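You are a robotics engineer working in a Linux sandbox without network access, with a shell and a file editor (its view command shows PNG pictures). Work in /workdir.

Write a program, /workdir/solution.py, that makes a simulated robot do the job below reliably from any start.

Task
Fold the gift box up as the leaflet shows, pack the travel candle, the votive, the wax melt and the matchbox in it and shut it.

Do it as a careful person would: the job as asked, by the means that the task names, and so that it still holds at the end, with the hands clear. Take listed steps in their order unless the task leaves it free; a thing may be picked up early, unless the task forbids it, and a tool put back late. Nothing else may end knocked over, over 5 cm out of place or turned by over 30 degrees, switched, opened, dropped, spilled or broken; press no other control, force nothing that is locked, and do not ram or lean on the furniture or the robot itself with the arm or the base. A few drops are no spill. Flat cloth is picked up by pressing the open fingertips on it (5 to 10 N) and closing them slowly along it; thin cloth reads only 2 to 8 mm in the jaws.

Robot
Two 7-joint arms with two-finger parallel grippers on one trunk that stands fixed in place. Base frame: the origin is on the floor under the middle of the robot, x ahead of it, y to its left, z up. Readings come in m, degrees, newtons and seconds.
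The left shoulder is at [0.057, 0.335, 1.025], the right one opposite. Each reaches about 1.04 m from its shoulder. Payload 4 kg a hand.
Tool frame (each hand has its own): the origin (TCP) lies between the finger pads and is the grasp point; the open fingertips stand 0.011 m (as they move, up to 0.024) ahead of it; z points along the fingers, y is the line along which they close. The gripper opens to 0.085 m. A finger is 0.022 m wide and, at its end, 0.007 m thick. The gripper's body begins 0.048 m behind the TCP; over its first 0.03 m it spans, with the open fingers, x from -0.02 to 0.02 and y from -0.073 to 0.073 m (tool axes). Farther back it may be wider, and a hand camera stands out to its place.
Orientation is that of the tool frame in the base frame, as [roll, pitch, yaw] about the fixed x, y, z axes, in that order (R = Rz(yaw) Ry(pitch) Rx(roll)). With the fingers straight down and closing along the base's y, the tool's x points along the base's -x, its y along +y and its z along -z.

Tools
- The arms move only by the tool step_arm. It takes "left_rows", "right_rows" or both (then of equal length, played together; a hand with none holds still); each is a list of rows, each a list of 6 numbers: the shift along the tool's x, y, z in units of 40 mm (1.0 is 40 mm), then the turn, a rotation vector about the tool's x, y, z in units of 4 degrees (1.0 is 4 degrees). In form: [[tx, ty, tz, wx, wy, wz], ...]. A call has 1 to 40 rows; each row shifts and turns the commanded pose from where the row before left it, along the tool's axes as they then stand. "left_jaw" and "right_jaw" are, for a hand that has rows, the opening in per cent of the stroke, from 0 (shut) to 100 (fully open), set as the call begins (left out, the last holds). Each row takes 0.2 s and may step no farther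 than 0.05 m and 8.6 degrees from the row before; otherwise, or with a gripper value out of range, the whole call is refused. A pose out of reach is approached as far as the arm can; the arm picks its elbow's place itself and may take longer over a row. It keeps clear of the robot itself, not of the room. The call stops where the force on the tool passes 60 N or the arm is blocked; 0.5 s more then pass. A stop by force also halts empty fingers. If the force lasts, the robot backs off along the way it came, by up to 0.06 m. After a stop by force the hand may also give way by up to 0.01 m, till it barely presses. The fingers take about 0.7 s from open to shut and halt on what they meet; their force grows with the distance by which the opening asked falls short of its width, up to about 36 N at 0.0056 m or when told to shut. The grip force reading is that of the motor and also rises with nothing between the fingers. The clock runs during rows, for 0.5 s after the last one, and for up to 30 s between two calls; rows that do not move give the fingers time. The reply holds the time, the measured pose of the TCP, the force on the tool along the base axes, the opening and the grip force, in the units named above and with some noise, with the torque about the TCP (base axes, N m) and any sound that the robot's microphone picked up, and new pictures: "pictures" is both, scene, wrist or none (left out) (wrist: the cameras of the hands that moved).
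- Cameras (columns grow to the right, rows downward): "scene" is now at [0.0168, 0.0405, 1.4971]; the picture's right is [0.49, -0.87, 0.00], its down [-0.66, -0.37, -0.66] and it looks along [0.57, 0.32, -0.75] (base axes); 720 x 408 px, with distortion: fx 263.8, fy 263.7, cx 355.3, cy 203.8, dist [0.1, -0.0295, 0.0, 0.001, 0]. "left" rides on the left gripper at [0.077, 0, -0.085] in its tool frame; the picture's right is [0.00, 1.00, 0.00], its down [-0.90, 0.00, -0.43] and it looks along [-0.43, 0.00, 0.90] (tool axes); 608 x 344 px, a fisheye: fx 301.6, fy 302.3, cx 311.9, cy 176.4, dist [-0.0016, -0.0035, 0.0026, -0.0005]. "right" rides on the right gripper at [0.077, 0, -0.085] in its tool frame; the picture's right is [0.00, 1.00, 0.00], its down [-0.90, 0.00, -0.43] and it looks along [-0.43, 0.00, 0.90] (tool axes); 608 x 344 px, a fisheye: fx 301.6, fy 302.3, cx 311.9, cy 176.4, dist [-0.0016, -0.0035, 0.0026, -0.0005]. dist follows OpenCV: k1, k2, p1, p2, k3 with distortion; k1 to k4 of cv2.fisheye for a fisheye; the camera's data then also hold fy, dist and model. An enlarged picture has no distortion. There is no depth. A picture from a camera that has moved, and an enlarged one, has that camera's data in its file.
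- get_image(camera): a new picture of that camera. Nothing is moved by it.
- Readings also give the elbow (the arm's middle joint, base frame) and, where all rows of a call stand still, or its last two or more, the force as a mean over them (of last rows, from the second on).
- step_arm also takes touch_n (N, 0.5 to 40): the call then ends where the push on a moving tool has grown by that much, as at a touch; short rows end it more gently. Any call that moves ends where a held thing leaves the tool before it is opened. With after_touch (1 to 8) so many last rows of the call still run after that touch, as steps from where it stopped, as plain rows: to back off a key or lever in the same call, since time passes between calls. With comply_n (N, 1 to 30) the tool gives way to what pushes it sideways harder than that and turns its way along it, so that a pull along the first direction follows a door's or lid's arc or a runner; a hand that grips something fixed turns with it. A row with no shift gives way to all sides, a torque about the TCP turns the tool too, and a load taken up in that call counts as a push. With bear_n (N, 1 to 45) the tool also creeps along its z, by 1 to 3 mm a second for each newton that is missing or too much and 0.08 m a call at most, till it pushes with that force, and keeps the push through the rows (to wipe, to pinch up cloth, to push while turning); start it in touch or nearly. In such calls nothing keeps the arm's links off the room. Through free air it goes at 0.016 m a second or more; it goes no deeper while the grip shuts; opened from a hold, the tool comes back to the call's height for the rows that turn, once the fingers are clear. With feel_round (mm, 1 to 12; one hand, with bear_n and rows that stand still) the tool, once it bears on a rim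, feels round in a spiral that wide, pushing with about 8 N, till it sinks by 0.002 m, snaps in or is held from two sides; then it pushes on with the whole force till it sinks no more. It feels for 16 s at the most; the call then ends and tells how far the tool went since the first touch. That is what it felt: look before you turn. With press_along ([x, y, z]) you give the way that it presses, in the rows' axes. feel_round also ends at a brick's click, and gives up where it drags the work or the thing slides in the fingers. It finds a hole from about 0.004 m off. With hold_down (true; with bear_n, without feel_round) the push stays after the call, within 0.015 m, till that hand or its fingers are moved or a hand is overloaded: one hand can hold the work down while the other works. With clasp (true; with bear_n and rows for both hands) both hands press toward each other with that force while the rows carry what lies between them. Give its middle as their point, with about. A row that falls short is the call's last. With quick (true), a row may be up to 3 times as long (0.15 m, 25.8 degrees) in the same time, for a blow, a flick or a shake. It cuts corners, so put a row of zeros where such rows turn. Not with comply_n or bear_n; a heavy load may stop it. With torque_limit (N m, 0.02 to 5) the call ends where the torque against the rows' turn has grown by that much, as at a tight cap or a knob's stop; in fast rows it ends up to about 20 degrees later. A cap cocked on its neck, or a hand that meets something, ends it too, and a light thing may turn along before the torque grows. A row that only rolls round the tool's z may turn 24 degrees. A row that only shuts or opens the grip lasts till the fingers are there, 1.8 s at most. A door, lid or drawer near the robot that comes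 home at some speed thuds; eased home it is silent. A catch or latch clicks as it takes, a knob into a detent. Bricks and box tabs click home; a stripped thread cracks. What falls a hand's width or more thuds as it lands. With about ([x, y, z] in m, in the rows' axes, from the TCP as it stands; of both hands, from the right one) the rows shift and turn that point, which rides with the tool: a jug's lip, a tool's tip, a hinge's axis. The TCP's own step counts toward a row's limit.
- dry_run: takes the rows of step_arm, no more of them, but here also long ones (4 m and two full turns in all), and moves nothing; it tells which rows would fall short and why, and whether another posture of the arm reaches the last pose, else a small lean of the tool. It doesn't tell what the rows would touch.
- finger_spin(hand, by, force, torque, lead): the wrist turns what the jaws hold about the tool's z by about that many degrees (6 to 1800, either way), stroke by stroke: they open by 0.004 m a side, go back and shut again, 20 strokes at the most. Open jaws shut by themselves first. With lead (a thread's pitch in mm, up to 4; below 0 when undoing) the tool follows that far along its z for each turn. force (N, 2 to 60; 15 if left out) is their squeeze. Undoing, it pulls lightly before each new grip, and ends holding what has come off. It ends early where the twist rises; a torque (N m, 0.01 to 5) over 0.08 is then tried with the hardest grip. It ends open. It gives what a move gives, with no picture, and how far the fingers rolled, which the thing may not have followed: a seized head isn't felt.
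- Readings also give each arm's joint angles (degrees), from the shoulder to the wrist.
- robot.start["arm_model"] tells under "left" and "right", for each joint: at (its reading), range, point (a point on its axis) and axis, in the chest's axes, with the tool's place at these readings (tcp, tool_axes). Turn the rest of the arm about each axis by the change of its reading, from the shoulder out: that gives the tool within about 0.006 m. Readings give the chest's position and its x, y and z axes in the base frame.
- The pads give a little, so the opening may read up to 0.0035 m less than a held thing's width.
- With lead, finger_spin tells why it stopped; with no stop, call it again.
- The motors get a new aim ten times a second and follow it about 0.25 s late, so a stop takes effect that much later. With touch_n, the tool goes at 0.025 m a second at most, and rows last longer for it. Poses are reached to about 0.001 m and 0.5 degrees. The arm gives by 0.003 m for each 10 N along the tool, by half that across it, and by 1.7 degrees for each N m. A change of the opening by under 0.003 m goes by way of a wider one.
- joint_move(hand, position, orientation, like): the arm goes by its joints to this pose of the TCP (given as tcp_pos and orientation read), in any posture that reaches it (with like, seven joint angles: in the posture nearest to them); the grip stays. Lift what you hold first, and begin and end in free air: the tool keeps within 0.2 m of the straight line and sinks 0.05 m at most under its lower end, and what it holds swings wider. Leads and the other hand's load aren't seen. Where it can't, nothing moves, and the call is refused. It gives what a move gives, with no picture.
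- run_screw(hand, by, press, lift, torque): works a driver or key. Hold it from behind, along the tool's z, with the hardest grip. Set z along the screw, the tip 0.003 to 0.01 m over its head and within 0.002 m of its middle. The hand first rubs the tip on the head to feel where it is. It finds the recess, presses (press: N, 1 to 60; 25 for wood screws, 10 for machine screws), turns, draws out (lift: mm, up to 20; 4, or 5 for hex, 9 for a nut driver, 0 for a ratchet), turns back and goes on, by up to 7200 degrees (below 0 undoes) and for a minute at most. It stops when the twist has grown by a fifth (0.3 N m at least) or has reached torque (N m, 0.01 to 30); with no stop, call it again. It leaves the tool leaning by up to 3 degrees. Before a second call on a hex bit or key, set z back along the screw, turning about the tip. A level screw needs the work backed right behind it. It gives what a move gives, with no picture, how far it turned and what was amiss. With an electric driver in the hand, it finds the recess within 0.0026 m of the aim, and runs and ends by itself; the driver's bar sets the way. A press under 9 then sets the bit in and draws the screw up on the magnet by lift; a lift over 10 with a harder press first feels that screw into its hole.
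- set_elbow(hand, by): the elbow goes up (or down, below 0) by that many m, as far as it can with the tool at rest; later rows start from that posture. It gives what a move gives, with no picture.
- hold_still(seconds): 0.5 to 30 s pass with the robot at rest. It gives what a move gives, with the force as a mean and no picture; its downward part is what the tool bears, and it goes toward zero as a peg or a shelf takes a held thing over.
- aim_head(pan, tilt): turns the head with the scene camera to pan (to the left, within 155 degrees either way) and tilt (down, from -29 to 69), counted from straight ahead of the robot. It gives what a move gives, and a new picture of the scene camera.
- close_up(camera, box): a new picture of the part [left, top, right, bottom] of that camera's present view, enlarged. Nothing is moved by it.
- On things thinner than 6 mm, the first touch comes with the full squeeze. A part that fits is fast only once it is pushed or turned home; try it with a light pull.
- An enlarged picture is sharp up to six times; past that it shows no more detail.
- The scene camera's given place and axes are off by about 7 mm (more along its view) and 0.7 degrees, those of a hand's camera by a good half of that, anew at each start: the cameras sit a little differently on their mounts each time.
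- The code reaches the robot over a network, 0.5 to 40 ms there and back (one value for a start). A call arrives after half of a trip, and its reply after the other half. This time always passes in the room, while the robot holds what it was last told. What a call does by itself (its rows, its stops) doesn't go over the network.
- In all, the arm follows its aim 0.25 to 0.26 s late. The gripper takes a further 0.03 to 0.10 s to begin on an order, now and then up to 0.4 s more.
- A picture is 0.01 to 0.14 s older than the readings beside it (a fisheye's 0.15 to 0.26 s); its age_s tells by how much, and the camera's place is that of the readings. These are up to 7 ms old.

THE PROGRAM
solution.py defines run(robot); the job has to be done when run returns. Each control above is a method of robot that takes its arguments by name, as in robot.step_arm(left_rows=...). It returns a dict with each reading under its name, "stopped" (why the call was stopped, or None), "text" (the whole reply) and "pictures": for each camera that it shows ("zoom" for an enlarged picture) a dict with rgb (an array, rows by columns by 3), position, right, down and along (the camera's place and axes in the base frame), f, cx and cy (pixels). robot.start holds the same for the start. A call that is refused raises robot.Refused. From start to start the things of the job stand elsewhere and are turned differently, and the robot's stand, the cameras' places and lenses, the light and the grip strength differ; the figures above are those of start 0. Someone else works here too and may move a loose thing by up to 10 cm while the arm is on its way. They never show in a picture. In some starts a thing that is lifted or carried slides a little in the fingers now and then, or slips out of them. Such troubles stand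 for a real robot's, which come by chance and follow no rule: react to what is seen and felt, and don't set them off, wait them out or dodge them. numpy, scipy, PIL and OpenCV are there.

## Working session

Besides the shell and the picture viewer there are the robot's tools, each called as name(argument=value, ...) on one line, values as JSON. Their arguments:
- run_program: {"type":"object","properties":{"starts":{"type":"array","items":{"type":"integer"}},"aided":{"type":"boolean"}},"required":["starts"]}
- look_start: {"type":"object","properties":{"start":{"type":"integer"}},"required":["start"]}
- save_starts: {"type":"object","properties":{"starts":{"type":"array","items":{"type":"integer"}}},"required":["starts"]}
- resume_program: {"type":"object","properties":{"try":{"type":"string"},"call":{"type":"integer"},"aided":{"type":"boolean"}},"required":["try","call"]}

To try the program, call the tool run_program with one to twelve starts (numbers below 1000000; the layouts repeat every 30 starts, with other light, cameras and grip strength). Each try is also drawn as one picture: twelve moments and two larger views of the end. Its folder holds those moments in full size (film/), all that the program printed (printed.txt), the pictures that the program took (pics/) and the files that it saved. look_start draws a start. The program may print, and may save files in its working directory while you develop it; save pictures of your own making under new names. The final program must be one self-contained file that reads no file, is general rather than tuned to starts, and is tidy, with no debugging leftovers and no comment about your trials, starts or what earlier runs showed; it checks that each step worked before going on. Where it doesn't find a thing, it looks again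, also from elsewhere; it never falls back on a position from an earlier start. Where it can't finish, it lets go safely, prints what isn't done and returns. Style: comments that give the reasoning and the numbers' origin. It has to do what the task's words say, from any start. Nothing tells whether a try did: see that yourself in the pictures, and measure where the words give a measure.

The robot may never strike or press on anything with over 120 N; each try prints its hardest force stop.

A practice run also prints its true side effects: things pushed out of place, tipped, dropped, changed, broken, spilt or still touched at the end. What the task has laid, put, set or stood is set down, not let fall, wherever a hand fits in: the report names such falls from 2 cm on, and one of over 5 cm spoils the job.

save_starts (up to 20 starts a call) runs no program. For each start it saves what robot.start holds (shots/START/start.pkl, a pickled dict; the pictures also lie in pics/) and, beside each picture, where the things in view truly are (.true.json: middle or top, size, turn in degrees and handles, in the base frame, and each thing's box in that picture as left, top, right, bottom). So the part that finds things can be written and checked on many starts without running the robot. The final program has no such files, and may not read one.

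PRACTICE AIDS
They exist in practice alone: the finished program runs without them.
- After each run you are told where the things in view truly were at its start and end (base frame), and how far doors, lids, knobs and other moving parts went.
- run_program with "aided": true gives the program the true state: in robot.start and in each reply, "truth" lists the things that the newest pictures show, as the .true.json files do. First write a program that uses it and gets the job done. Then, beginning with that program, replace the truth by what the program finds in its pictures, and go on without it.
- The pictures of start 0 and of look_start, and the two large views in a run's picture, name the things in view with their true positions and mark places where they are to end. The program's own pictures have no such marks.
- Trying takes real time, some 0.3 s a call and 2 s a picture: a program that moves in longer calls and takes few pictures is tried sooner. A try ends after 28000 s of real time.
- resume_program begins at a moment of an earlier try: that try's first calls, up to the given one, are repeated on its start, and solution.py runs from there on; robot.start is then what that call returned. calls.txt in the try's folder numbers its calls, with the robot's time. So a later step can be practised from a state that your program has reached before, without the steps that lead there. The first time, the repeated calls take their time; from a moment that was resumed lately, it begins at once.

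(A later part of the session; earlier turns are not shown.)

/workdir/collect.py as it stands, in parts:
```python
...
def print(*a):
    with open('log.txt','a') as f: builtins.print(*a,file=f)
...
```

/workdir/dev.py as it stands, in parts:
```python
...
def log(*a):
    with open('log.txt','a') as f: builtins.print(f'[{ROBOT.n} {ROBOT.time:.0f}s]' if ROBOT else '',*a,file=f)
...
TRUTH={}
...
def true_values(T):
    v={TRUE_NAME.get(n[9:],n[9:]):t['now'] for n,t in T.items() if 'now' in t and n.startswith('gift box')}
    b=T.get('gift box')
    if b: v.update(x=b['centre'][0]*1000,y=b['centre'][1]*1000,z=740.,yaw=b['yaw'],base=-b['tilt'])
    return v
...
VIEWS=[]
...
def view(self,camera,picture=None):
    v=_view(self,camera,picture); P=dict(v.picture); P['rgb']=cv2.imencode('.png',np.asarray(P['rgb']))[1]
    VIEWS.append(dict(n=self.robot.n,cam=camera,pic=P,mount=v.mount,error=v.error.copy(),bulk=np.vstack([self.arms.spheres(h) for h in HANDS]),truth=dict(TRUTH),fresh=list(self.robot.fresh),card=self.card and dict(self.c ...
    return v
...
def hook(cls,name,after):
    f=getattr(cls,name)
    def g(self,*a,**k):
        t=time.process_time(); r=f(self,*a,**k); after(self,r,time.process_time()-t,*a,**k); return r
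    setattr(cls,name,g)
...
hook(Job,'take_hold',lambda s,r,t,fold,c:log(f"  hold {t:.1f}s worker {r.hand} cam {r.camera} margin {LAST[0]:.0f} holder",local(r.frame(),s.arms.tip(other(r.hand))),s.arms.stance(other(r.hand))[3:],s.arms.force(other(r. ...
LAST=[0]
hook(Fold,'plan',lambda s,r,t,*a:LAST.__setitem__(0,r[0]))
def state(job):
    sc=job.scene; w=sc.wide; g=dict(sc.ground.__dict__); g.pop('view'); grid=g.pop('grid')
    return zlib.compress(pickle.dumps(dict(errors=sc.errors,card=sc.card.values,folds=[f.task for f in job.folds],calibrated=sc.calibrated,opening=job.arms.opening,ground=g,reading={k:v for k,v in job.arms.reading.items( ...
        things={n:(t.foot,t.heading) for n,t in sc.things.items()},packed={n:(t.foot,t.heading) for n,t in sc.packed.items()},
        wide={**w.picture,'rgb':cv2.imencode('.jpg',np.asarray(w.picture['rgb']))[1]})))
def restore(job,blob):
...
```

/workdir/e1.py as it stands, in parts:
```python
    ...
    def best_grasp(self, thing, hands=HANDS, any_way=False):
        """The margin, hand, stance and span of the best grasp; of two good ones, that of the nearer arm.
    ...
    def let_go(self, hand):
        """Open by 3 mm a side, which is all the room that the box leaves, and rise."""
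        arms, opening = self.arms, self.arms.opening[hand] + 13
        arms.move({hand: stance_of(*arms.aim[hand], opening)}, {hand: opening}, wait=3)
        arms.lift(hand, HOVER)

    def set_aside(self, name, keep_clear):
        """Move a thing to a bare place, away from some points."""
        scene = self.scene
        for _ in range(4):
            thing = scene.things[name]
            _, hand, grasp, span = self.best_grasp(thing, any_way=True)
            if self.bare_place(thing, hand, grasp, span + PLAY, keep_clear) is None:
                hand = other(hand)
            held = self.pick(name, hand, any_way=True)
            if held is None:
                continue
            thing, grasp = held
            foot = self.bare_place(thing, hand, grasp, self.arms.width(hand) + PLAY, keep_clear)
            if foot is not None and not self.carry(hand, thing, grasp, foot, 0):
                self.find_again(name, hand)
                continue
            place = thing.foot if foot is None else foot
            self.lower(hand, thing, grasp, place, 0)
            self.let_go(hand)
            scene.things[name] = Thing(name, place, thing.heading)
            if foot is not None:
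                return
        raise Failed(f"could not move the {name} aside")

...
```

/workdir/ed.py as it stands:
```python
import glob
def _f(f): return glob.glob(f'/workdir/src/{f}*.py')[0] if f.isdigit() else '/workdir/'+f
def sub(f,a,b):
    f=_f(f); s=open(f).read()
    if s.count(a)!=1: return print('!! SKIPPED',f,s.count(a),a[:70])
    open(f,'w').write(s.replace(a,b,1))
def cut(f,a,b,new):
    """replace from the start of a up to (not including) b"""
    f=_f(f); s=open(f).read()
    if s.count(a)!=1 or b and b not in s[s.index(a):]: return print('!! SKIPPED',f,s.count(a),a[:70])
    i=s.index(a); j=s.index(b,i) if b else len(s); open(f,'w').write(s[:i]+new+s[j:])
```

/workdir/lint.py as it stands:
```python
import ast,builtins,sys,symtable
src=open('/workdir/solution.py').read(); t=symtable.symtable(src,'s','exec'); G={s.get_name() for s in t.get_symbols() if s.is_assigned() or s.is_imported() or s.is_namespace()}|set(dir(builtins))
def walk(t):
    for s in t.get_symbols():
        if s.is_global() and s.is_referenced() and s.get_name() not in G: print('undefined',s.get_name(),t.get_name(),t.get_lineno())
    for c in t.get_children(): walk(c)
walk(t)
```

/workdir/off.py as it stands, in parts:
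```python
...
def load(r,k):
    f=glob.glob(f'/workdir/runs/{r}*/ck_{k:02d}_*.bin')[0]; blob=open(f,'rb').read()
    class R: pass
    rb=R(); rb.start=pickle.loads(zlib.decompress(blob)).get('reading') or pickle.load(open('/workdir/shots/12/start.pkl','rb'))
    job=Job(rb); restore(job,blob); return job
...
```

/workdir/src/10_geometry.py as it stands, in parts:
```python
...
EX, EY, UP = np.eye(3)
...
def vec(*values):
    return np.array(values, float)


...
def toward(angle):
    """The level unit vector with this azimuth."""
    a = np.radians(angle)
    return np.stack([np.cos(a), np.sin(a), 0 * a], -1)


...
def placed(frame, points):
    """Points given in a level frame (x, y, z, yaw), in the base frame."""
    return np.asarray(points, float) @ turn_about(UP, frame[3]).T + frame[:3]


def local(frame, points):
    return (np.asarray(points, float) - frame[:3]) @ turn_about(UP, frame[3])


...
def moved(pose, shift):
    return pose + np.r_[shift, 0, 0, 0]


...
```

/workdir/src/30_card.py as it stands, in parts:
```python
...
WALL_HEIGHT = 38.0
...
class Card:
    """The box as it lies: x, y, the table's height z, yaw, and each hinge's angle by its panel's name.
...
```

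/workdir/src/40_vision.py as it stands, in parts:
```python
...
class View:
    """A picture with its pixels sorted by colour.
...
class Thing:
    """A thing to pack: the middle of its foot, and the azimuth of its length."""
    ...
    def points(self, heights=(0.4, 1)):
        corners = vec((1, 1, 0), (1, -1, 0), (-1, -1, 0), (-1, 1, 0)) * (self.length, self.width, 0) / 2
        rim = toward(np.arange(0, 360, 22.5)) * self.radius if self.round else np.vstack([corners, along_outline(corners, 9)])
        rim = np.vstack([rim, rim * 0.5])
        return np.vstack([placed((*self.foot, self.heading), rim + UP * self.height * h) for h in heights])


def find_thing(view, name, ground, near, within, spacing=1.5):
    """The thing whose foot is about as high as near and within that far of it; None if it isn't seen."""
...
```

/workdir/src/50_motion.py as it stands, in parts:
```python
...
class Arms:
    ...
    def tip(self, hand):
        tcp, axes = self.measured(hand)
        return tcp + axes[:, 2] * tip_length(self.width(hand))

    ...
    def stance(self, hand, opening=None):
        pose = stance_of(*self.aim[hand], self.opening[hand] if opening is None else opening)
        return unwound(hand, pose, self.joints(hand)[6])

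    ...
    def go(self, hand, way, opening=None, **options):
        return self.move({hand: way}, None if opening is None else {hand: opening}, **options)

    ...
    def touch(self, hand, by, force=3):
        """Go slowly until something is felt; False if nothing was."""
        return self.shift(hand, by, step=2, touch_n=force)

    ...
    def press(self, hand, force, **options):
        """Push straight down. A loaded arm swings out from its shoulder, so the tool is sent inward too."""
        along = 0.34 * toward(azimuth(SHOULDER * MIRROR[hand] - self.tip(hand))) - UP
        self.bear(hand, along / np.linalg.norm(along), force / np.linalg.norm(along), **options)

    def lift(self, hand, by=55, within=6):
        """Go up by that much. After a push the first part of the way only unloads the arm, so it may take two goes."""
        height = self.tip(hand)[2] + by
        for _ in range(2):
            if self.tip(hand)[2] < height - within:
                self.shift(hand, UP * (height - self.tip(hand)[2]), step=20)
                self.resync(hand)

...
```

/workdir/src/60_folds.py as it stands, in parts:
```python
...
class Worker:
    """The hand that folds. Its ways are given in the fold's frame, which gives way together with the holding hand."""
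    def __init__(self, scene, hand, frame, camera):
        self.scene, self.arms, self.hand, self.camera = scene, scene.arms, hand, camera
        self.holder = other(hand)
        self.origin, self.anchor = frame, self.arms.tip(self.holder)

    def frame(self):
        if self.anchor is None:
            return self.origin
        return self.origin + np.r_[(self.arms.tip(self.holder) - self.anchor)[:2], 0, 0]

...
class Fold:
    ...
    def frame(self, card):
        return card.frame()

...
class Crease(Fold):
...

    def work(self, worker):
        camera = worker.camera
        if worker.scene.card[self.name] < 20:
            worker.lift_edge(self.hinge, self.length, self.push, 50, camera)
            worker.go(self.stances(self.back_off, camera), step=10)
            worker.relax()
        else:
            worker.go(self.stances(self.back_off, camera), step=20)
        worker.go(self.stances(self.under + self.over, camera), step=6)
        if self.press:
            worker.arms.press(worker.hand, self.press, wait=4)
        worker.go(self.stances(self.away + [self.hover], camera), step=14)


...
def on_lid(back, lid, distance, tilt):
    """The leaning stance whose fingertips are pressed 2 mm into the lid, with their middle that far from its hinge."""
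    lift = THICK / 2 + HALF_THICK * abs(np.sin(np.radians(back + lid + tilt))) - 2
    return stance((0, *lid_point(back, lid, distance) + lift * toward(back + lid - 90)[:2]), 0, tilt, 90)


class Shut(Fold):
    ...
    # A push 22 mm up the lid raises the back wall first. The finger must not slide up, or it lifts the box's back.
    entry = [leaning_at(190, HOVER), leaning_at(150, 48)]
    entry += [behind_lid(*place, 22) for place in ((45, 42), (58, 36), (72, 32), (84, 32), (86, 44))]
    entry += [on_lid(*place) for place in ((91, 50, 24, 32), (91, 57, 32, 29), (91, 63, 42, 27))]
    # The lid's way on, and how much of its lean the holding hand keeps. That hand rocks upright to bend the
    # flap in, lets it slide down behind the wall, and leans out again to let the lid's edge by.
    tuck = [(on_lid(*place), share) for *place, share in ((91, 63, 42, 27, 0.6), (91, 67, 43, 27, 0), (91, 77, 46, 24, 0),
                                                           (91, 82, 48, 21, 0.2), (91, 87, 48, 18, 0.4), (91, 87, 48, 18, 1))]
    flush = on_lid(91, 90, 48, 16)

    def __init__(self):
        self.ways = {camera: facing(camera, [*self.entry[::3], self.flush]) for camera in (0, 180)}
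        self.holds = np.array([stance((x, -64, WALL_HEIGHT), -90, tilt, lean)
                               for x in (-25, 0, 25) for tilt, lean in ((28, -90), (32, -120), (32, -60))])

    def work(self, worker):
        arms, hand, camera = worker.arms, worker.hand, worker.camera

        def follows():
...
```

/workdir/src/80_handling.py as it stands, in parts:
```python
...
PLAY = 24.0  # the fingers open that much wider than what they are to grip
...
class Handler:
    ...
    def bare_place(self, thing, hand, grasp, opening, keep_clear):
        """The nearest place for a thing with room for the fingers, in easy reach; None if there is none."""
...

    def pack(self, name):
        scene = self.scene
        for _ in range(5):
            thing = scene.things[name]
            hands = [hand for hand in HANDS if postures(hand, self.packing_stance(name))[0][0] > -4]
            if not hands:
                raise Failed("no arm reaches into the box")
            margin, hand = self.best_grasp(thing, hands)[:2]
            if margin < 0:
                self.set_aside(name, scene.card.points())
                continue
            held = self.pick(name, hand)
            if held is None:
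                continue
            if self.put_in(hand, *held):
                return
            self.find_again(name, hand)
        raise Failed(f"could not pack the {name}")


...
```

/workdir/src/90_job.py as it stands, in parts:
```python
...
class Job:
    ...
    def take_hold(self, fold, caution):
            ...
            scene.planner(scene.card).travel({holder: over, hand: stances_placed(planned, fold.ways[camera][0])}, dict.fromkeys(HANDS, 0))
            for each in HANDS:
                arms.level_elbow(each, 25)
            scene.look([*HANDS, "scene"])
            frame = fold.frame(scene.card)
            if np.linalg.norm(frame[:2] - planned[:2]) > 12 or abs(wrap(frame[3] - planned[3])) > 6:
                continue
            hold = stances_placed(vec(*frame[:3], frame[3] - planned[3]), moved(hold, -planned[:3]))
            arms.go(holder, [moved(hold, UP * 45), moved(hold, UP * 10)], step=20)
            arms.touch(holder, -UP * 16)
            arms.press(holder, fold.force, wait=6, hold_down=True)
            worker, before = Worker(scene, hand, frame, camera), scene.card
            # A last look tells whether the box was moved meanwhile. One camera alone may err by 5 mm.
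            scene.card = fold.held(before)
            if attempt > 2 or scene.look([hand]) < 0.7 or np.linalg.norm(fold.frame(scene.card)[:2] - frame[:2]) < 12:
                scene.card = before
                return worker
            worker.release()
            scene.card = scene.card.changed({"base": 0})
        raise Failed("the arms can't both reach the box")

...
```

```bash
cd /workdir; python3 - <<'E'
from ed import *
sub('60','''        self.origin, self.anchor = frame, self.arms.tip(self.holder)

''','''        self.origin, self.anchor, self.stand = frame, None, None

    def hold(self, pose, force):
        """Stand the holding hand on the card, and leave it pushing."""
        self.arms.go(self.holder, moved(pose, UP * 10), step=20)
        self.arms.touch(self.holder, -UP * 16)
        self.arms.press(self.holder, force, wait=6, hold_down=True)
        self.anchor, self.stand = self.arms.tip(self.holder), pose

''')
sub('90','''            arms.go(holder, [moved(hold, UP * 45), moved(hold, UP * 10)], step=20)
            arms.touch(holder, -UP * 16)
            arms.press(holder, fold.force, wait=6, hold_down=True)
            worker, before = Worker(scene, hand, frame, camera), scene.card
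''','''            worker, before = Worker(scene, hand, frame, camera), scene.card
            arms.go(holder, moved(hold, UP * 45), step=20)
            worker.hold(hold, fold.force)
''')
sub('60','''    flush = on_lid(91, 90, 48, 16)
''','''    flush = on_lid(91, 90, 48, 16)
    seat = -63.0  # from here the upright holder's 11 mm reach 4 mm past the wall's inner face
''')
sub('60','stance((x, -64, WALL_HEIGHT), -90, tilt, lean)','stance((x, self.seat, WALL_HEIGHT), -90, tilt, lean)')
sub('60','''    def work(self, worker):
        arms, hand, camera = worker.arms, worker.hand, worker.camera

        def follows():''','''    def take_seat(self, worker):
        """The holder has to stand right to 2 mm, which pictures can't tell. Its slanting fingertips rest
        on the wall's outer edge, though, and so stand 1 mm lower for each 1.9 mm that they are too far out."""
        inward = toward(worker.origin[3] + 90)
        for _ in range(3):
            out = 1.9 * (WALL_HEIGHT - 0.2 - local(worker.origin, worker.anchor)[2])
            if abs(out) < 1.2:
                break
            worker.arms.lift(worker.holder, 10)
            worker.hold(moved(worker.stand, inward * np.clip(out, -6, 6)), self.force)
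        worker.origin = worker.origin + np.r_[inward * (local(worker.origin, worker.anchor)[1] - self.seat), 0]

    def work(self, worker):
        arms, hand, camera = worker.arms, worker.hand, worker.camera
        self.take_seat(worker)

        def follows():''')
sub('80','''                self.let_go(hand)
                scene.packed[thing.name] = Thing(thing.name, placed(frame, slot), frame[3] + 90)
                return True
''','''                self.let_go(hand)
                return self.lies_at(hand, Thing(thing.name, placed(frame, slot), frame[3] + 90))
''')
sub('80','''    def pack(self, name):''','''    def lies_at(self, hand, thing):
        """Count a thing that was felt to stand in its slot as packed, unless the hand's camera shows it elsewhere."""
        seen = find_thing(self.scene.view(hand), thing.name, self.scene.ground, thing.foot, 130, 1.0)
        if seen and np.linalg.norm(seen.foot - thing.foot) > 25:
            return False
        self.scene.packed[thing.name] = thing
        return True

    def pack(self, name):''')
s=open('dev.py').read()
s=s.replace("LAST=[0]\n","""LAST=[0]
hook(Shut,'take_seat',lambda s,r,t,w:log("  seat",local(w.origin,w.anchor),'moved',local(w.origin,w.stand[:3]),'true' ,'gift box' in TRUTH and local(Card(true_values(TRUTH)).frame(),w.anchor)))
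def _lies(s,r,t,hand,thing):
    d=VIEWS[-1]; seen=find_thing(View({**d['pic'],'rgb':cv2.imdecode(d['pic']['rgb'],1)},d['cam'],d['mount'],d['error'].copy(),d['bulk']),thing.name,s.scene.ground,thing.foot,130,1.0)
    log('  lies',r,seen and (seen.foot-thing.foot)[:2],thing.name in TRUTH and (vec(*TRUTH[thing.name]['centre'])*1000-thing.foot)[:2])
hook(Handler,'lies_at',_lies)
""")
open('dev.py','w').write(s)
E
./B; python3 lint.py; cat > tpick.py <<'E'
exec(open('/workdir/off.py').read())
job=load('073_start79',99); h=job.handler; t=job.scene.things['matchbox']
print(h.best_grasp(t),h.best_grasp(t,any_way=True))
m,hand,g,span=h.best_grasp(t,any_way=True); print(h.bare_place(t,hand,g,span+PLAY,job.scene.card.points()))
E
python3 tpick.py
```

```text
(np.float64(-39.99999999999998), 'left', array([933.1,  68.1, 744.5,  -0. ,   0. ,  94.1]), 36) (np.float64(12.592529485404107), 'left', array([933.8,  68.2, 748.9, -41.9,  -3. , 364.1]), 53)
[710.  155.  739.5]
```

```bash
cd /workdir; python3 - <<'E'
from ed import *
sub('60','worker.arms.lift(worker.holder, 10)','worker.arms.lift(worker.holder, worker.stand[2] + 10 - worker.anchor[2])')
E
./B; python3 lint.py
```

```text
(no output)
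```

run_program(starts=[65,68,69,70,71,73,74,76,77,78,80,81], aided=true)

```text
start 65: the program ran to its end; ended at 794 s after 485 calls; force stops 0; side effects: none; picture: runs/075_start65/film.png
truly, at the start (base frame, m): gift box middle [0.408, -0.076, 0.741], turned -73.0 degrees; travel candle middle [0.453, 0.295, 0.753], turned 2.0 degrees; gift box inside top [0.41, -0.076, 0.743], turned -73.0 degrees; votive middle [0.492, -0.234, 0.754], turned -32.0 degrees; wax melt middle [0.642, 0.261, 0.749], turned 156.0 degrees; matchbox middle [0.377, -0.283, 0.748], turned -15.0 degrees; gift box right back ear middle [0.511, -0.138, 0.741], turned to 0.0 degrees (shut 90.0, open 0.0); gift box right side middle [0.434, -0.162, 0.741], turned to 0.0 degrees (shut 90.0, open 0.0); gift box right lid wing middle [0.585, -0.106, 0.741], turned to 0.0 degrees (shut 90.0, open 0.0); gift box back wall middle [0.486, -0.053, 0.741], turned to -0.0 degrees (shut 90.0, open 0.0); gift box right front ear middle [0.355, -0.185, 0.741], turned to 0.0 degrees (shut 90.0, open 0.0); gift box left lid wing middle [0.539, 0.046, 0.741], turned to 0.0 degrees (shut 90.0, open 0.0); gift box lid middle [0.56, -0.031, 0.741], turned to -0.0 degrees (shut 90.0, open 0.0); gift box left back ear middle [0.46, 0.032, 0.741], turned to 0.0 degrees (shut 90.0, open 0.0); gift box front wall middle [0.33, -0.1, 0.741], turned to -0.0 degrees (shut 90.0, open 0.0); gift box wall top middle [0.31, -0.106, 0.741], turned to 0.0 degrees (shut 90.0, open 0.0)
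truly, at the end (base frame, m): gift box middle [0.45, -0.059, 0.741], turned -16.0 degrees; gift box inside top [0.45, -0.057, 0.743], turned -16.0 degrees; gift box lid middle [0.452, -0.051, 0.779], turned to 91.9 degrees (shut 90.0, open 0.0); gift box wall top middle [0.433, -0.117, 0.777], turned to 90.8 degrees (shut 90.0, open 0.0); gift box lid flap middle [0.436, -0.109, 0.769], turned to 85.8 degrees (shut 90.0, open 0.0); gift box front wall middle [0.432, -0.121, 0.759], turned to 89.1 degrees (shut 90.0, open 0.0); gift box inner wall middle [0.434, -0.114, 0.759], turned to 88.0 degrees (shut 90.0, open 0.0); gift box back wall middle [0.468, 0.004, 0.759], turned to 85.3 degrees (shut 90.0, open 0.0); gift box right lid wing middle [0.515, -0.072, 0.767], turned to 91.7 degrees (shut 90.0, open 0.0); gift box left lid wing middle [0.387, -0.036, 0.767], turned to 91.9 degrees (shut 90.0, open 0.0); gift box right back ear middle [0.516, -0.014, 0.759], turned to 89.0 degrees (shut 90.0, open 0.0); gift box right front ear middle [0.482, -0.131, 0.759], turned to 89.4 degrees (shut 90.0, open 0.0); gift box right side middle [0.519, -0.078, 0.759], turned to 89.1 degrees (shut 90.0, open 0.0); gift box left side middle [0.381, -0.039, 0.759], turned to 89.1 degrees (shut 90.0, open 0.0); heart note shelf middle [0.478, -0.443, 0.748], turned 0.0 degrees; leaflet middle [0.81, 0.046, 0.873], turned -94.0 degrees
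truly, parts that move: gift box right back ear turns from 90 (shut) to 0 (open) degrees: 0 at the start, -78.8 to 172 on the way, 89 at the end; gift box right side turns from 90 (shut) to 0 (open) degrees: 0 at the start, 0 to 161.8 on the way, 89.1 at the end; gift box right lid wing turns from 90 (shut) to 0 (open) degrees: 0 at the start, 0 to 172 on the way, 91.7 at the end; gift box back wall turns from 90 (shut) to 0 (open) degrees: -0 at the start, -0.1 to 90.9 on the way, 85.3 at the end; gift box right front ear turns from 90 (shut) to 0 (open) degrees: 0 at the start, -78.9 to 172.1 on the way, 89.4 at the end; gift box left lid wing turns from 90 (shut) to 0 (open) degrees: 0 at the start, 0 to 172 on the way, 91.9 at the end; gift box lid turns from 90 (shut) to 0 (open) degrees: -0 at the start, -0.1 to 91.9 on the way, 91.9 at the end; gift box left back ear turns from 90 (shut) to 0 (open) degrees: 0 at the start, -78.9 to 172 on the way, 91.9 at the end

start 68: the program ran to its end; ended at 697 s after 414 calls; force stops 0; side effects: none; picture: runs/075_start68/film.png
truly, at the start (base frame, m): gift box middle [0.602, 0.063, 0.741], turned -62.0 degrees; travel candle middle [0.369, 0.142, 0.753], turned 65.0 degrees; gift box inside top [0.603, 0.064, 0.743], turned -62.0 degrees; votive middle [0.942, -0.032, 0.754], turned 175.0 degrees; wax melt middle [0.515, 0.331, 0.749], turned 13.0 degrees; matchbox middle [0.754, -0.129, 0.748], turned -66.0 degrees; gift box right front ear middle [0.571, -0.054, 0.741], turned to 0.0 degrees (shut 90.0, open 0.0); gift box inner wall middle [0.493, 0.005, 0.741], turned to 0.0 degrees (shut 90.0, open 0.0); gift box wall top middle [0.511, 0.015, 0.741], turned to 0.0 degrees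 (shut 90.0, open 0.0); gift box front wall middle [0.529, 0.025, 0.741], turned to -0.0 degrees (shut 90.0, open 0.0); gift box right side middle [0.643, -0.016, 0.741], turned to 0.0 degrees (shut 90.0, open 0.0); gift box left side middle [0.56, 0.142, 0.741], turned to 0.0 degrees (shut 90.0, open 0.0); gift box left front ear middle [0.487, 0.103, 0.741], turned to 0.0 degrees (shut 90.0, open 0.0); gift box left back ear middle [0.631, 0.179, 0.741], turned to 0.0 degrees (shut 90.0, open 0.0); gift box right back ear middle [0.715, 0.022, 0.741], turned to 0.0 degrees (shut 90.0, open 0.0); gift box left lid wing middle [0.706, 0.209, 0.741], turned to 0.0 degrees (shut 90.0, open 0.0)
truly, at the end (base frame, m): gift box middle [0.553, 0.15, 0.741], turned -164.0 degrees; travel candle middle [0.589, 0.132, 0.756], turned -41.0 degrees; gift box inside top [0.554, 0.149, 0.743], turned -164.0 degrees; votive middle [0.942, -0.032, 0.754], turned 175.0 degrees; wax melt middle [0.517, 0.367, 0.749], turned 13.0 degrees; matchbox middle [0.754, -0.129, 0.748], turned -66.0 degrees; gift box lid flap middle [0.588, 0.026, 0.885], turned to 58.9 degrees (shut 90.0, open 0.0); gift box left lid wing middle [0.645, 0.07, 0.827], turned to 92.6 degrees (shut 90.0, open 0.0); gift box lid middle [0.584, 0.041, 0.82], turned to 23.5 degrees (shut 90.0, open 0.0); gift box right lid wing middle [0.517, 0.034, 0.827], turned to 92.1 degrees (shut 90.0, open 0.0); gift box left back ear middle [0.619, 0.106, 0.759], turned to 91.0 degrees (shut 90.0, open 0.0); gift box left side middle [0.622, 0.17, 0.759], turned to 89.0 degrees (shut 90.0, open 0.0); gift box wall top middle [0.537, 0.209, 0.777], turned to 89.4 degrees (shut 90.0, open 0.0); gift box back wall middle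 [0.574, 0.076, 0.754], turned to 43.2 degrees (shut 90.0, open 0.0); gift box right back ear middle [0.52, 0.078, 0.759], turned to 91.7 degrees (shut 90.0, open 0.0); gift box inner wall middle [0.538, 0.205, 0.759], turned to 89.4 degrees (shut 90.0, open 0.0)
truly, parts that move: gift box right front ear turns from 90 (shut) to 0 (open) degrees: 0 at the start, -78.3 to 172 on the way, 89.4 at the end; gift box inner wall turns from 90 (shut) to 0 (open) degrees: 0 at the start, 0 to 121 on the way, 89.4 at the end; gift box wall top turns from 90 (shut) to 0 (open) degrees: 0 at the start, 0 to 92 on the way, 89.4 at the end; gift box front wall turns from 90 (shut) to 0 (open) degrees: -0 at the start, -0 to 90.8 on the way, 89.1 at the end; gift box right side turns from 90 (shut) to 0 (open) degrees: 0 at the start, 0 to 161 on the way, 89 at the end; gift box left side turns from 90 (shut) to 0 (open) degrees: 0 at the start, 0 to 161.6 on the way, 89 at the end; gift box left front ear turns from 90 (shut) to 0 (open) degrees: 0 at the start, -78.9 to 172 on the way, 89.4 at the end; gift box left back ear turns from 90 (shut) to 0 (open) degrees: 0 at the start, -78.9 to 172 on the way, 91 at the end

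start 69: the program ran to its end; ended at 963 s after 592 calls; force stops 0; side effects: none; picture: runs/075_start69/film.png
truly, at the start (base frame, m): gift box middle [0.622, 0.015, 0.741], turned 149.0 degrees; travel candle middle [0.474, 0.094, 0.753], turned -172.0 degrees; gift box inside top [0.621, 0.014, 0.743], turned 149.0 degrees; votive middle [0.736, -0.267, 0.754], turned -124.0 degrees; wax melt middle [0.378, 0.075, 0.749], turned 11.0 degrees; matchbox middle [0.844, 0.014, 0.748], turned -133.0 degrees; gift box lid flap middle [0.503, -0.182, 0.741], turned to -0.0 degrees (shut 90.0, open 0.0); gift box right lid wing middle [0.471, -0.081, 0.741], turned to 0.0 degrees (shut 90.0, open 0.0); gift box right side middle [0.546, 0.061, 0.741], turned to 0.0 degrees (shut 90.0, open 0.0); gift box lid middle [0.54, -0.12, 0.741], turned to -0.0 degrees (shut 90.0, open 0.0); gift box right front ear middle [0.588, 0.131, 0.741], turned to 0.0 degrees (shut 90.0, open 0.0); gift box right back ear middle [0.504, -0.008, 0.741], turned to 0.0 degrees (shut 90.0, open 0.0); gift box left lid wing middle [0.607, -0.163, 0.741], turned to 0.0 degrees (shut 90.0, open 0.0); gift box back wall middle [0.58, -0.055, 0.741], turned to -0.0 degrees (shut 90.0, open 0.0); gift box front wall middle [0.664, 0.085, 0.741], turned to -0.0 degrees (shut 90.0, open 0.0); gift box wall top middle [0.675, 0.103, 0.741], turned to -0.0 degrees (shut 90.0, open 0.0)
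truly, at the end (base frame, m): gift box middle [0.491, 0.151, 0.741], turned -163.0 degrees; gift box inside top [0.491, 0.149, 0.743], turned -163.0 degrees; gift box lid middle [0.492, 0.145, 0.776], turned to 92.4 degrees (shut 90.0, open 0.0); gift box wall top middle [0.473, 0.21, 0.777], turned to 89.8 degrees (shut 90.0, open 0.0); gift box left front ear middle [0.522, 0.224, 0.759], turned to 89.4 degrees (shut 90.0, open 0.0); gift box lid flap middle [0.476, 0.202, 0.762], turned to 87.2 degrees (shut 90.0, open 0.0); gift box front wall middle [0.472, 0.213, 0.759], turned to 89.1 degrees (shut 90.0, open 0.0); gift box inner wall middle [0.474, 0.206, 0.759], turned to 89.0 degrees (shut 90.0, open 0.0); gift box back wall middle [0.509, 0.089, 0.759], turned to 88.4 degrees (shut 90.0, open 0.0); gift box left lid wing middle [0.556, 0.166, 0.763], turned to 91.7 degrees (shut 90.0, open 0.0); gift box right lid wing middle [0.428, 0.129, 0.763], turned to 92.0 degrees (shut 90.0, open 0.0); gift box left side middle [0.56, 0.172, 0.759], turned to 89.0 degrees (shut 90.0, open 0.0); gift box right side middle [0.422, 0.131, 0.759], turned to 88.8 degrees (shut 90.0, open 0.0); leaflet middle [0.848, 0.31, 0.873], turned -45.0 degrees
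truly, parts that move: gift box lid flap turns from 90 (shut) to 0 (open) degrees: -0 at the start, -0 to 118.2 on the way, 87.2 at the end; gift box right lid wing turns from 90 (shut) to 0 (open) degrees: 0 at the start, 0 to 172 on the way, 92 at the end; gift box right side turns from 90 (shut) to 0 (open) degrees: 0 at the start, 0 to 161.6 on the way, 88.8 at the end; gift box lid turns from 90 (shut) to 0 (open) degrees: -0 at the start, -0.4 to 92.4 on the way, 92.4 at the end; gift box right front ear turns from 90 (shut) to 0 (open) degrees: 0 at the start, -78.8 to 172 on the way, 89.4 at the end; gift box right back ear turns from 90 (shut) to 0 (open) degrees: 0 at the start, -78.9 to 172 on the way, 89.3 at the end; gift box left lid wing turns from 90 (shut) to 0 (open) degrees: 0 at the start, 0 to 172 on the way, 91.7 at the end; gift box back wall turns from 90 (shut) to 0 (open) degrees: -0 at the start, -0.4 to 90.9 on the way, 88.4 at the end

start 70: the program ran to its end; ended at 876 s after 495 calls; force stops 0; side effects: none; picture: runs/075_start70/film.png
truly, at the start (base frame, m): gift box middle [0.659, -0.017, 0.741], turned -8.0 degrees; travel candle middle [0.471, 0.237, 0.753], turned 42.0 degrees; gift box inside top [0.659, -0.016, 0.743], turned -8.0 degrees; votive middle [0.889, -0.081, 0.754], turned 114.0 degrees; wax melt middle [0.493, 0.082, 0.749], turned -157.0 degrees; matchbox middle [0.942, 0.008, 0.748], turned -63.0 degrees; gift box left lid wing middle [0.602, 0.153, 0.741], turned to 0.0 degrees (shut 90.0, open 0.0); gift box left back ear middle [0.582, 0.075, 0.741], turned to 0.0 degrees (shut 90.0, open 0.0); gift box lid middle [0.681, 0.139, 0.741], turned to -0.0 degrees (shut 90.0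, open 0.0); gift box lid flap middle [0.691, 0.211, 0.741], turned to 0.0 degrees (shut 90.0, open 0.0); gift box left front ear middle [0.559, -0.086, 0.741], turned to 0.0 degrees (shut 90.0, open 0.0); gift box back wall middle [0.67, 0.064, 0.741], turned to -0.0 degrees (shut 90.0, open 0.0); gift box left side middle [0.571, -0.005, 0.741], turned to 0.0 degrees (shut 90.0, open 0.0); gift box inner wall middle [0.642, -0.14, 0.741], turned to 0.0 degrees (shut 90.0, open 0.0); gift box wall top middle [0.645, -0.119, 0.741], turned to 0.0 degrees (shut 90.0, open 0.0); gift box front wall middle [0.647, -0.098, 0.741], turned to -0.0 degrees (shut 90.0, open 0.0)
truly, at the end (base frame, m): gift box middle [0.527, 0.194, 0.741], turned -165.0 degrees; travel candle middle [0.564, 0.172, 0.756], turned 11.0 degrees; gift box inside top [0.527, 0.192, 0.743], turned -165.0 degrees; votive middle [0.89, -0.084, 0.754], turned 116.0 degrees; wax melt middle [0.68, 0.275, 0.749], turned -158.0 degrees; matchbox middle [0.942, 0.008, 0.748], turned -63.0 degrees; gift box lid flap middle [0.561, 0.068, 0.883], turned to 59.9 degrees (shut 90.0, open 0.0); gift box lid middle [0.556, 0.083, 0.819], turned to 24.3 degrees (shut 90.0, open 0.0); gift box left lid wing middle [0.618, 0.111, 0.826], turned to 92.3 degrees (shut 90.0, open 0.0); gift box right lid wing middle [0.489, 0.076, 0.826], turned to 92.1 degrees (shut 90.0, open 0.0); gift box back wall middle [0.547, 0.119, 0.753], turned to 41.7 degrees (shut 90.0, open 0.0); gift box right back ear middle [0.492, 0.122, 0.759], turned to 90.8 degrees (shut 90.0, open 0.0); gift box left back ear middle [0.592, 0.149, 0.759], turned to 92.7 degrees (shut 90.0, open 0.0); gift box left side middle [0.597, 0.212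, 0.759], turned to 88.3 degrees (shut 90.0, open 0.0); gift box right side middle [0.457, 0.175, 0.759], turned to 88.3 degrees (shut 90.0, open 0.0); heart note shelf middle [1.005, -0.258, 0.748], turned 45.0 degrees
truly, parts that move: gift box left lid wing turns from 90 (shut) to 0 (open) degrees: 0 at the start, 0 to 172 on the way, 92.3 at the end; gift box left back ear turns from 90 (shut) to 0 (open) degrees: 0 at the start, -78.8 to 172 on the way, 92.7 at the end; gift box lid turns from 90 (shut) to 0 (open) degrees: -0 at the start, -0.3 to 84 on the way, 24.3 at the end; gift box lid flap turns from 90 (shut) to 0 (open) degrees: 0 at the start, 0 to 121 on the way, 59.9 at the end; gift box left front ear turns from 90 (shut) to 0 (open) degrees: 0 at the start, -78.8 to 172 on the way, 89.4 at the end; gift box back wall turns from 90 (shut) to 0 (open) degrees: -0 at the start, -0.1 to 91.1 on the way, 41.7 at the end; gift box left side turns from 90 (shut) to 0 (open) degrees: 0 at the start, 0 to 161.5 on the way, 88.3 at the end; gift box inner wall turns from 90 (shut) to 0 (open) degrees: 0 at the start, 0 to 113.7 on the way, 94.5 at the end

start 71: the program ran to its end; ended at 445 s after 281 calls; force stops 0; side effects: none; picture: runs/075_start71/film.png
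truly, at the start (base frame, m): gift box middle [0.418, -0.035, 0.741], turned -117.0 degrees; travel candle middle [0.533, 0.304, 0.753], turned 35.0 degrees; gift box inside top [0.419, -0.036, 0.743], turned -117.0 degrees; votive middle [0.565, -0.352, 0.754], turned -117.0 degrees; wax melt middle [0.525, 0.109, 0.749], turned -104.0 degrees; matchbox middle [0.354, -0.227, 0.748], turned 78.0 degrees; gift box left side middle [0.459, 0.044, 0.741], turned to 0.0 degrees (shut 90.0, open 0.0); gift box left back ear middle [0.53, 0.006, 0.741], turned to 0.0 degrees (shut 90.0, open 0.0); gift box left front ear middle [0.386, 0.081, 0.741], turned to 0.0 degrees (shut 90.0, open 0.0); gift box left lid wing middle [0.597, -0.038, 0.741], turned to 0.0 degrees (shut 90.0, open 0.0); gift box right lid wing middle [0.524, -0.18, 0.741], turned to 0.0 degrees (shut 90.0, open 0.0); gift box right back ear middle [0.449, -0.151, 0.741], turned to 0.0 degrees (shut 90.0, open 0.0); gift box back wall middle [0.49, -0.073, 0.741], turned to -0.0 degrees (shut 90.0, open 0.0); gift box front wall middle [0.345, 0.002, 0.741], turned to -0.0 degrees (shut 90.0, open 0.0); gift box wall top middle [0.327, 0.012, 0.741], turned to 0.0 degrees (shut 90.0, open 0.0); leaflet middle [0.794, -0.01, 0.873], turned -86.0 degrees
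truly, at the end (base frame, m): gift box middle [0.402, -0.022, 0.741], turned -119.0 degrees; travel candle middle [0.533, 0.304, 0.753], turned 35.0 degrees; gift box inside top [0.403, -0.023, 0.743], turned -119.0 degrees; votive middle [0.565, -0.352, 0.754], turned -117.0 degrees; wax melt middle [0.545, 0.124, 0.749], turned -105.0 degrees; matchbox middle [0.354, -0.227, 0.748], turned 78.0 degrees; gift box inner wall middle [0.337, 0.014, 0.786], turned to 69.1 degrees (shut 90.0, open 0.0); gift box wall top middle [0.326, 0.02, 0.772], turned to 22.8 degrees (shut 90.0, open 0.0); gift box left front ear middle [0.373, 0.055, 0.762], turned to 85.9 degrees (shut 90.0, open 0.0); gift box left back ear middle [0.481, -0.004, 0.762], turned to 90.8 degrees (shut 90.0, open 0.0); gift box front wall middle [0.336, 0.014, 0.755], turned to 50.8 degrees (shut 90.0, open 0.0); gift box left side middle [0.438, 0.043, 0.759], turned to 81.1 degrees (shut 90.0, open 0.0); gift box right back ear middle [0.429, -0.098, 0.761], turned to 90.8 degrees (shut 90.0, open 0.0); gift box right front ear middle [0.323, -0.038, 0.761], turned to 88.9 degrees (shut 90.0, open 0.0); gift box back wall middle [0.473, -0.062, 0.742], turned to 0.1 degrees (shut 90.0, open 0.0); gift box right side middle [0.366, -0.086, 0.759], turned to 83.8 degrees (shut 90.0, open 0.0)
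truly, parts that move: gift box left side turns from 90 (shut) to 0 (open) degrees: 0 at the start, 0 to 161.6 on the way, 81.1 at the end; gift box left back ear turns from 90 (shut) to 0 (open) degrees: 0 at the start, -78.9 to 172 on the way, 90.8 at the end; gift box left front ear turns from 90 (shut) to 0 (open) degrees: 0 at the start, -78.9 to 172 on the way, 85.9 at the end; gift box left lid wing turns from 90 (shut) to 0 (open) degrees: 0 at the start, 0 to 0 on the way, -0 at the end; gift box right lid wing turns from 90 (shut) to 0 (open) degrees: 0 at the start, 0 to 0 on the way, -0 at the end; gift box right back ear turns from 90 (shut) to 0 (open) degrees: 0 at the start, -78.8 to 172.1 on the way, 90.8 at the end; gift box back wall turns from 90 (shut) to 0 (open) degrees: -0 at the start, -0 to 0.4 on the way, 0.1 at the end; gift box front wall turns from 90 (shut) to 0 (open) degrees: -0 at the start, -0 to 91.8 on the way, 50.8 at the end

start 73: the program ran to its end; ended at 862 s after 529 calls; force stops 0; side effects: none; picture: runs/075_start73/film.png
truly, at the start (base frame, m): gift box middle [0.61, 0.173, 0.741], turned -41.0 degrees; travel candle middle [0.38, 0.292, 0.753], turned 160.0 degrees; gift box inside top [0.611, 0.174, 0.743], turned -41.0 degrees; votive middle [0.796, 0.004, 0.754], turned -162.0 degrees; wax melt middle [0.442, 0.231, 0.749], turned -64.0 degrees; matchbox middle [0.839, 0.127, 0.748], turned 110.0 degrees; leaflet middle [0.779, 0.472, 0.873], turned -36.0 degrees; gift box left lid wing middle [0.656, 0.346, 0.741], turned to 0.0 degrees (shut 90.0, open 0.0); gift box right front ear middle [0.623, 0.053, 0.741], turned to 0.0 degrees (shut 90.0, open 0.0); gift box inner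 wall middle [0.529, 0.08, 0.741], turned to 0.0 degrees (shut 90.0, open 0.0); gift box left back ear middle [0.597, 0.292, 0.741], turned to 0.0 degrees (shut 90.0, open 0.0); gift box wall top middle [0.542, 0.096, 0.741], turned to 0.0 degrees (shut 90.0, open 0.0); gift box front wall middle [0.556, 0.111, 0.741], turned to -0.0 degrees (shut 90.0, open 0.0); gift box left side middle [0.543, 0.232, 0.741], turned to 0.0 degrees (shut 90.0, open 0.0); gift box lid middle [0.714, 0.292, 0.741], turned to -0.0 degrees (shut 90.0, open 0.0); gift box lid flap middle [0.762, 0.346, 0.741], turned to 0.0 degrees (shut 90.0, open 0.0)
truly, at the end (base frame, m): gift box middle [0.547, 0.245, 0.741], turned -163.0 degrees; travel candle middle [0.584, 0.23, 0.756], turned 131.0 degrees; gift box inside top [0.547, 0.243, 0.743], turned -163.0 degrees; votive middle [0.527, 0.207, 0.757], turned -160.0 degrees; wax melt middle [0.567, 0.277, 0.752], turned -15.0 degrees; matchbox middle [0.839, 0.127, 0.748], turned 110.0 degrees; gift box lid flap middle [0.582, 0.125, 0.885], turned to 59.8 degrees (shut 90.0, open 0.0); gift box lid middle [0.578, 0.138, 0.82], turned to 26.8 degrees (shut 90.0, open 0.0); gift box right lid wing middle [0.511, 0.129, 0.827], turned to 92.1 degrees (shut 90.0, open 0.0); gift box left lid wing middle [0.639, 0.167, 0.827], turned to 92.8 degrees (shut 90.0, open 0.0); gift box back wall middle [0.569, 0.171, 0.753], turned to 42.1 degrees (shut 90.0, open 0.0); gift box right back ear middle [0.514, 0.172, 0.759], turned to 91.2 degrees (shut 90.0, open 0.0); gift box left back ear middle [0.613, 0.202, 0.759], turned to 91.3 degrees (shut 90.0, open 0.0); gift box right side middle [0.478, 0.224, 0.759], turned to 89.1 degrees (shut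 90.0, open 0.0); gift box left side middle [0.615, 0.265, 0.759], turned to 89.1 degrees (shut 90.0, open 0.0); gift box wall top middle [0.529, 0.303, 0.776], turned to 91.4 degrees (shut 90.0, open 0.0)
truly, parts that move: gift box left lid wing turns from 90 (shut) to 0 (open) degrees: 0 at the start, 0 to 172 on the way, 92.8 at the end; gift box right front ear turns from 90 (shut) to 0 (open) degrees: 0 at the start, -78.9 to 172 on the way, 89.4 at the end; gift box inner wall turns from 90 (shut) to 0 (open) degrees: 0 at the start, 0 to 108.8 on the way, 87.4 at the end; gift box left back ear turns from 90 (shut) to 0 (open) degrees: 0 at the start, -78.8 to 172 on the way, 91.3 at the end; gift box wall top turns from 90 (shut) to 0 (open) degrees: 0 at the start, 0 to 97.7 on the way, 91.4 at the end; gift box front wall turns from 90 (shut) to 0 (open) degrees: -0 at the start, -0 to 89.8 on the way, 89.1 at the end; gift box left side turns from 90 (shut) to 0 (open) degrees: 0 at the start, 0 to 161.7 on the way, 89.1 at the end; gift box lid turns from 90 (shut) to 0 (open) degrees: -0 at the start, -0 to 93.9 on the way, 26.8 at the end

start 74: the program ran to its end; ended at 831 s after 475 calls; force stops 0; side effects: none; picture: runs/075_start74/film.png
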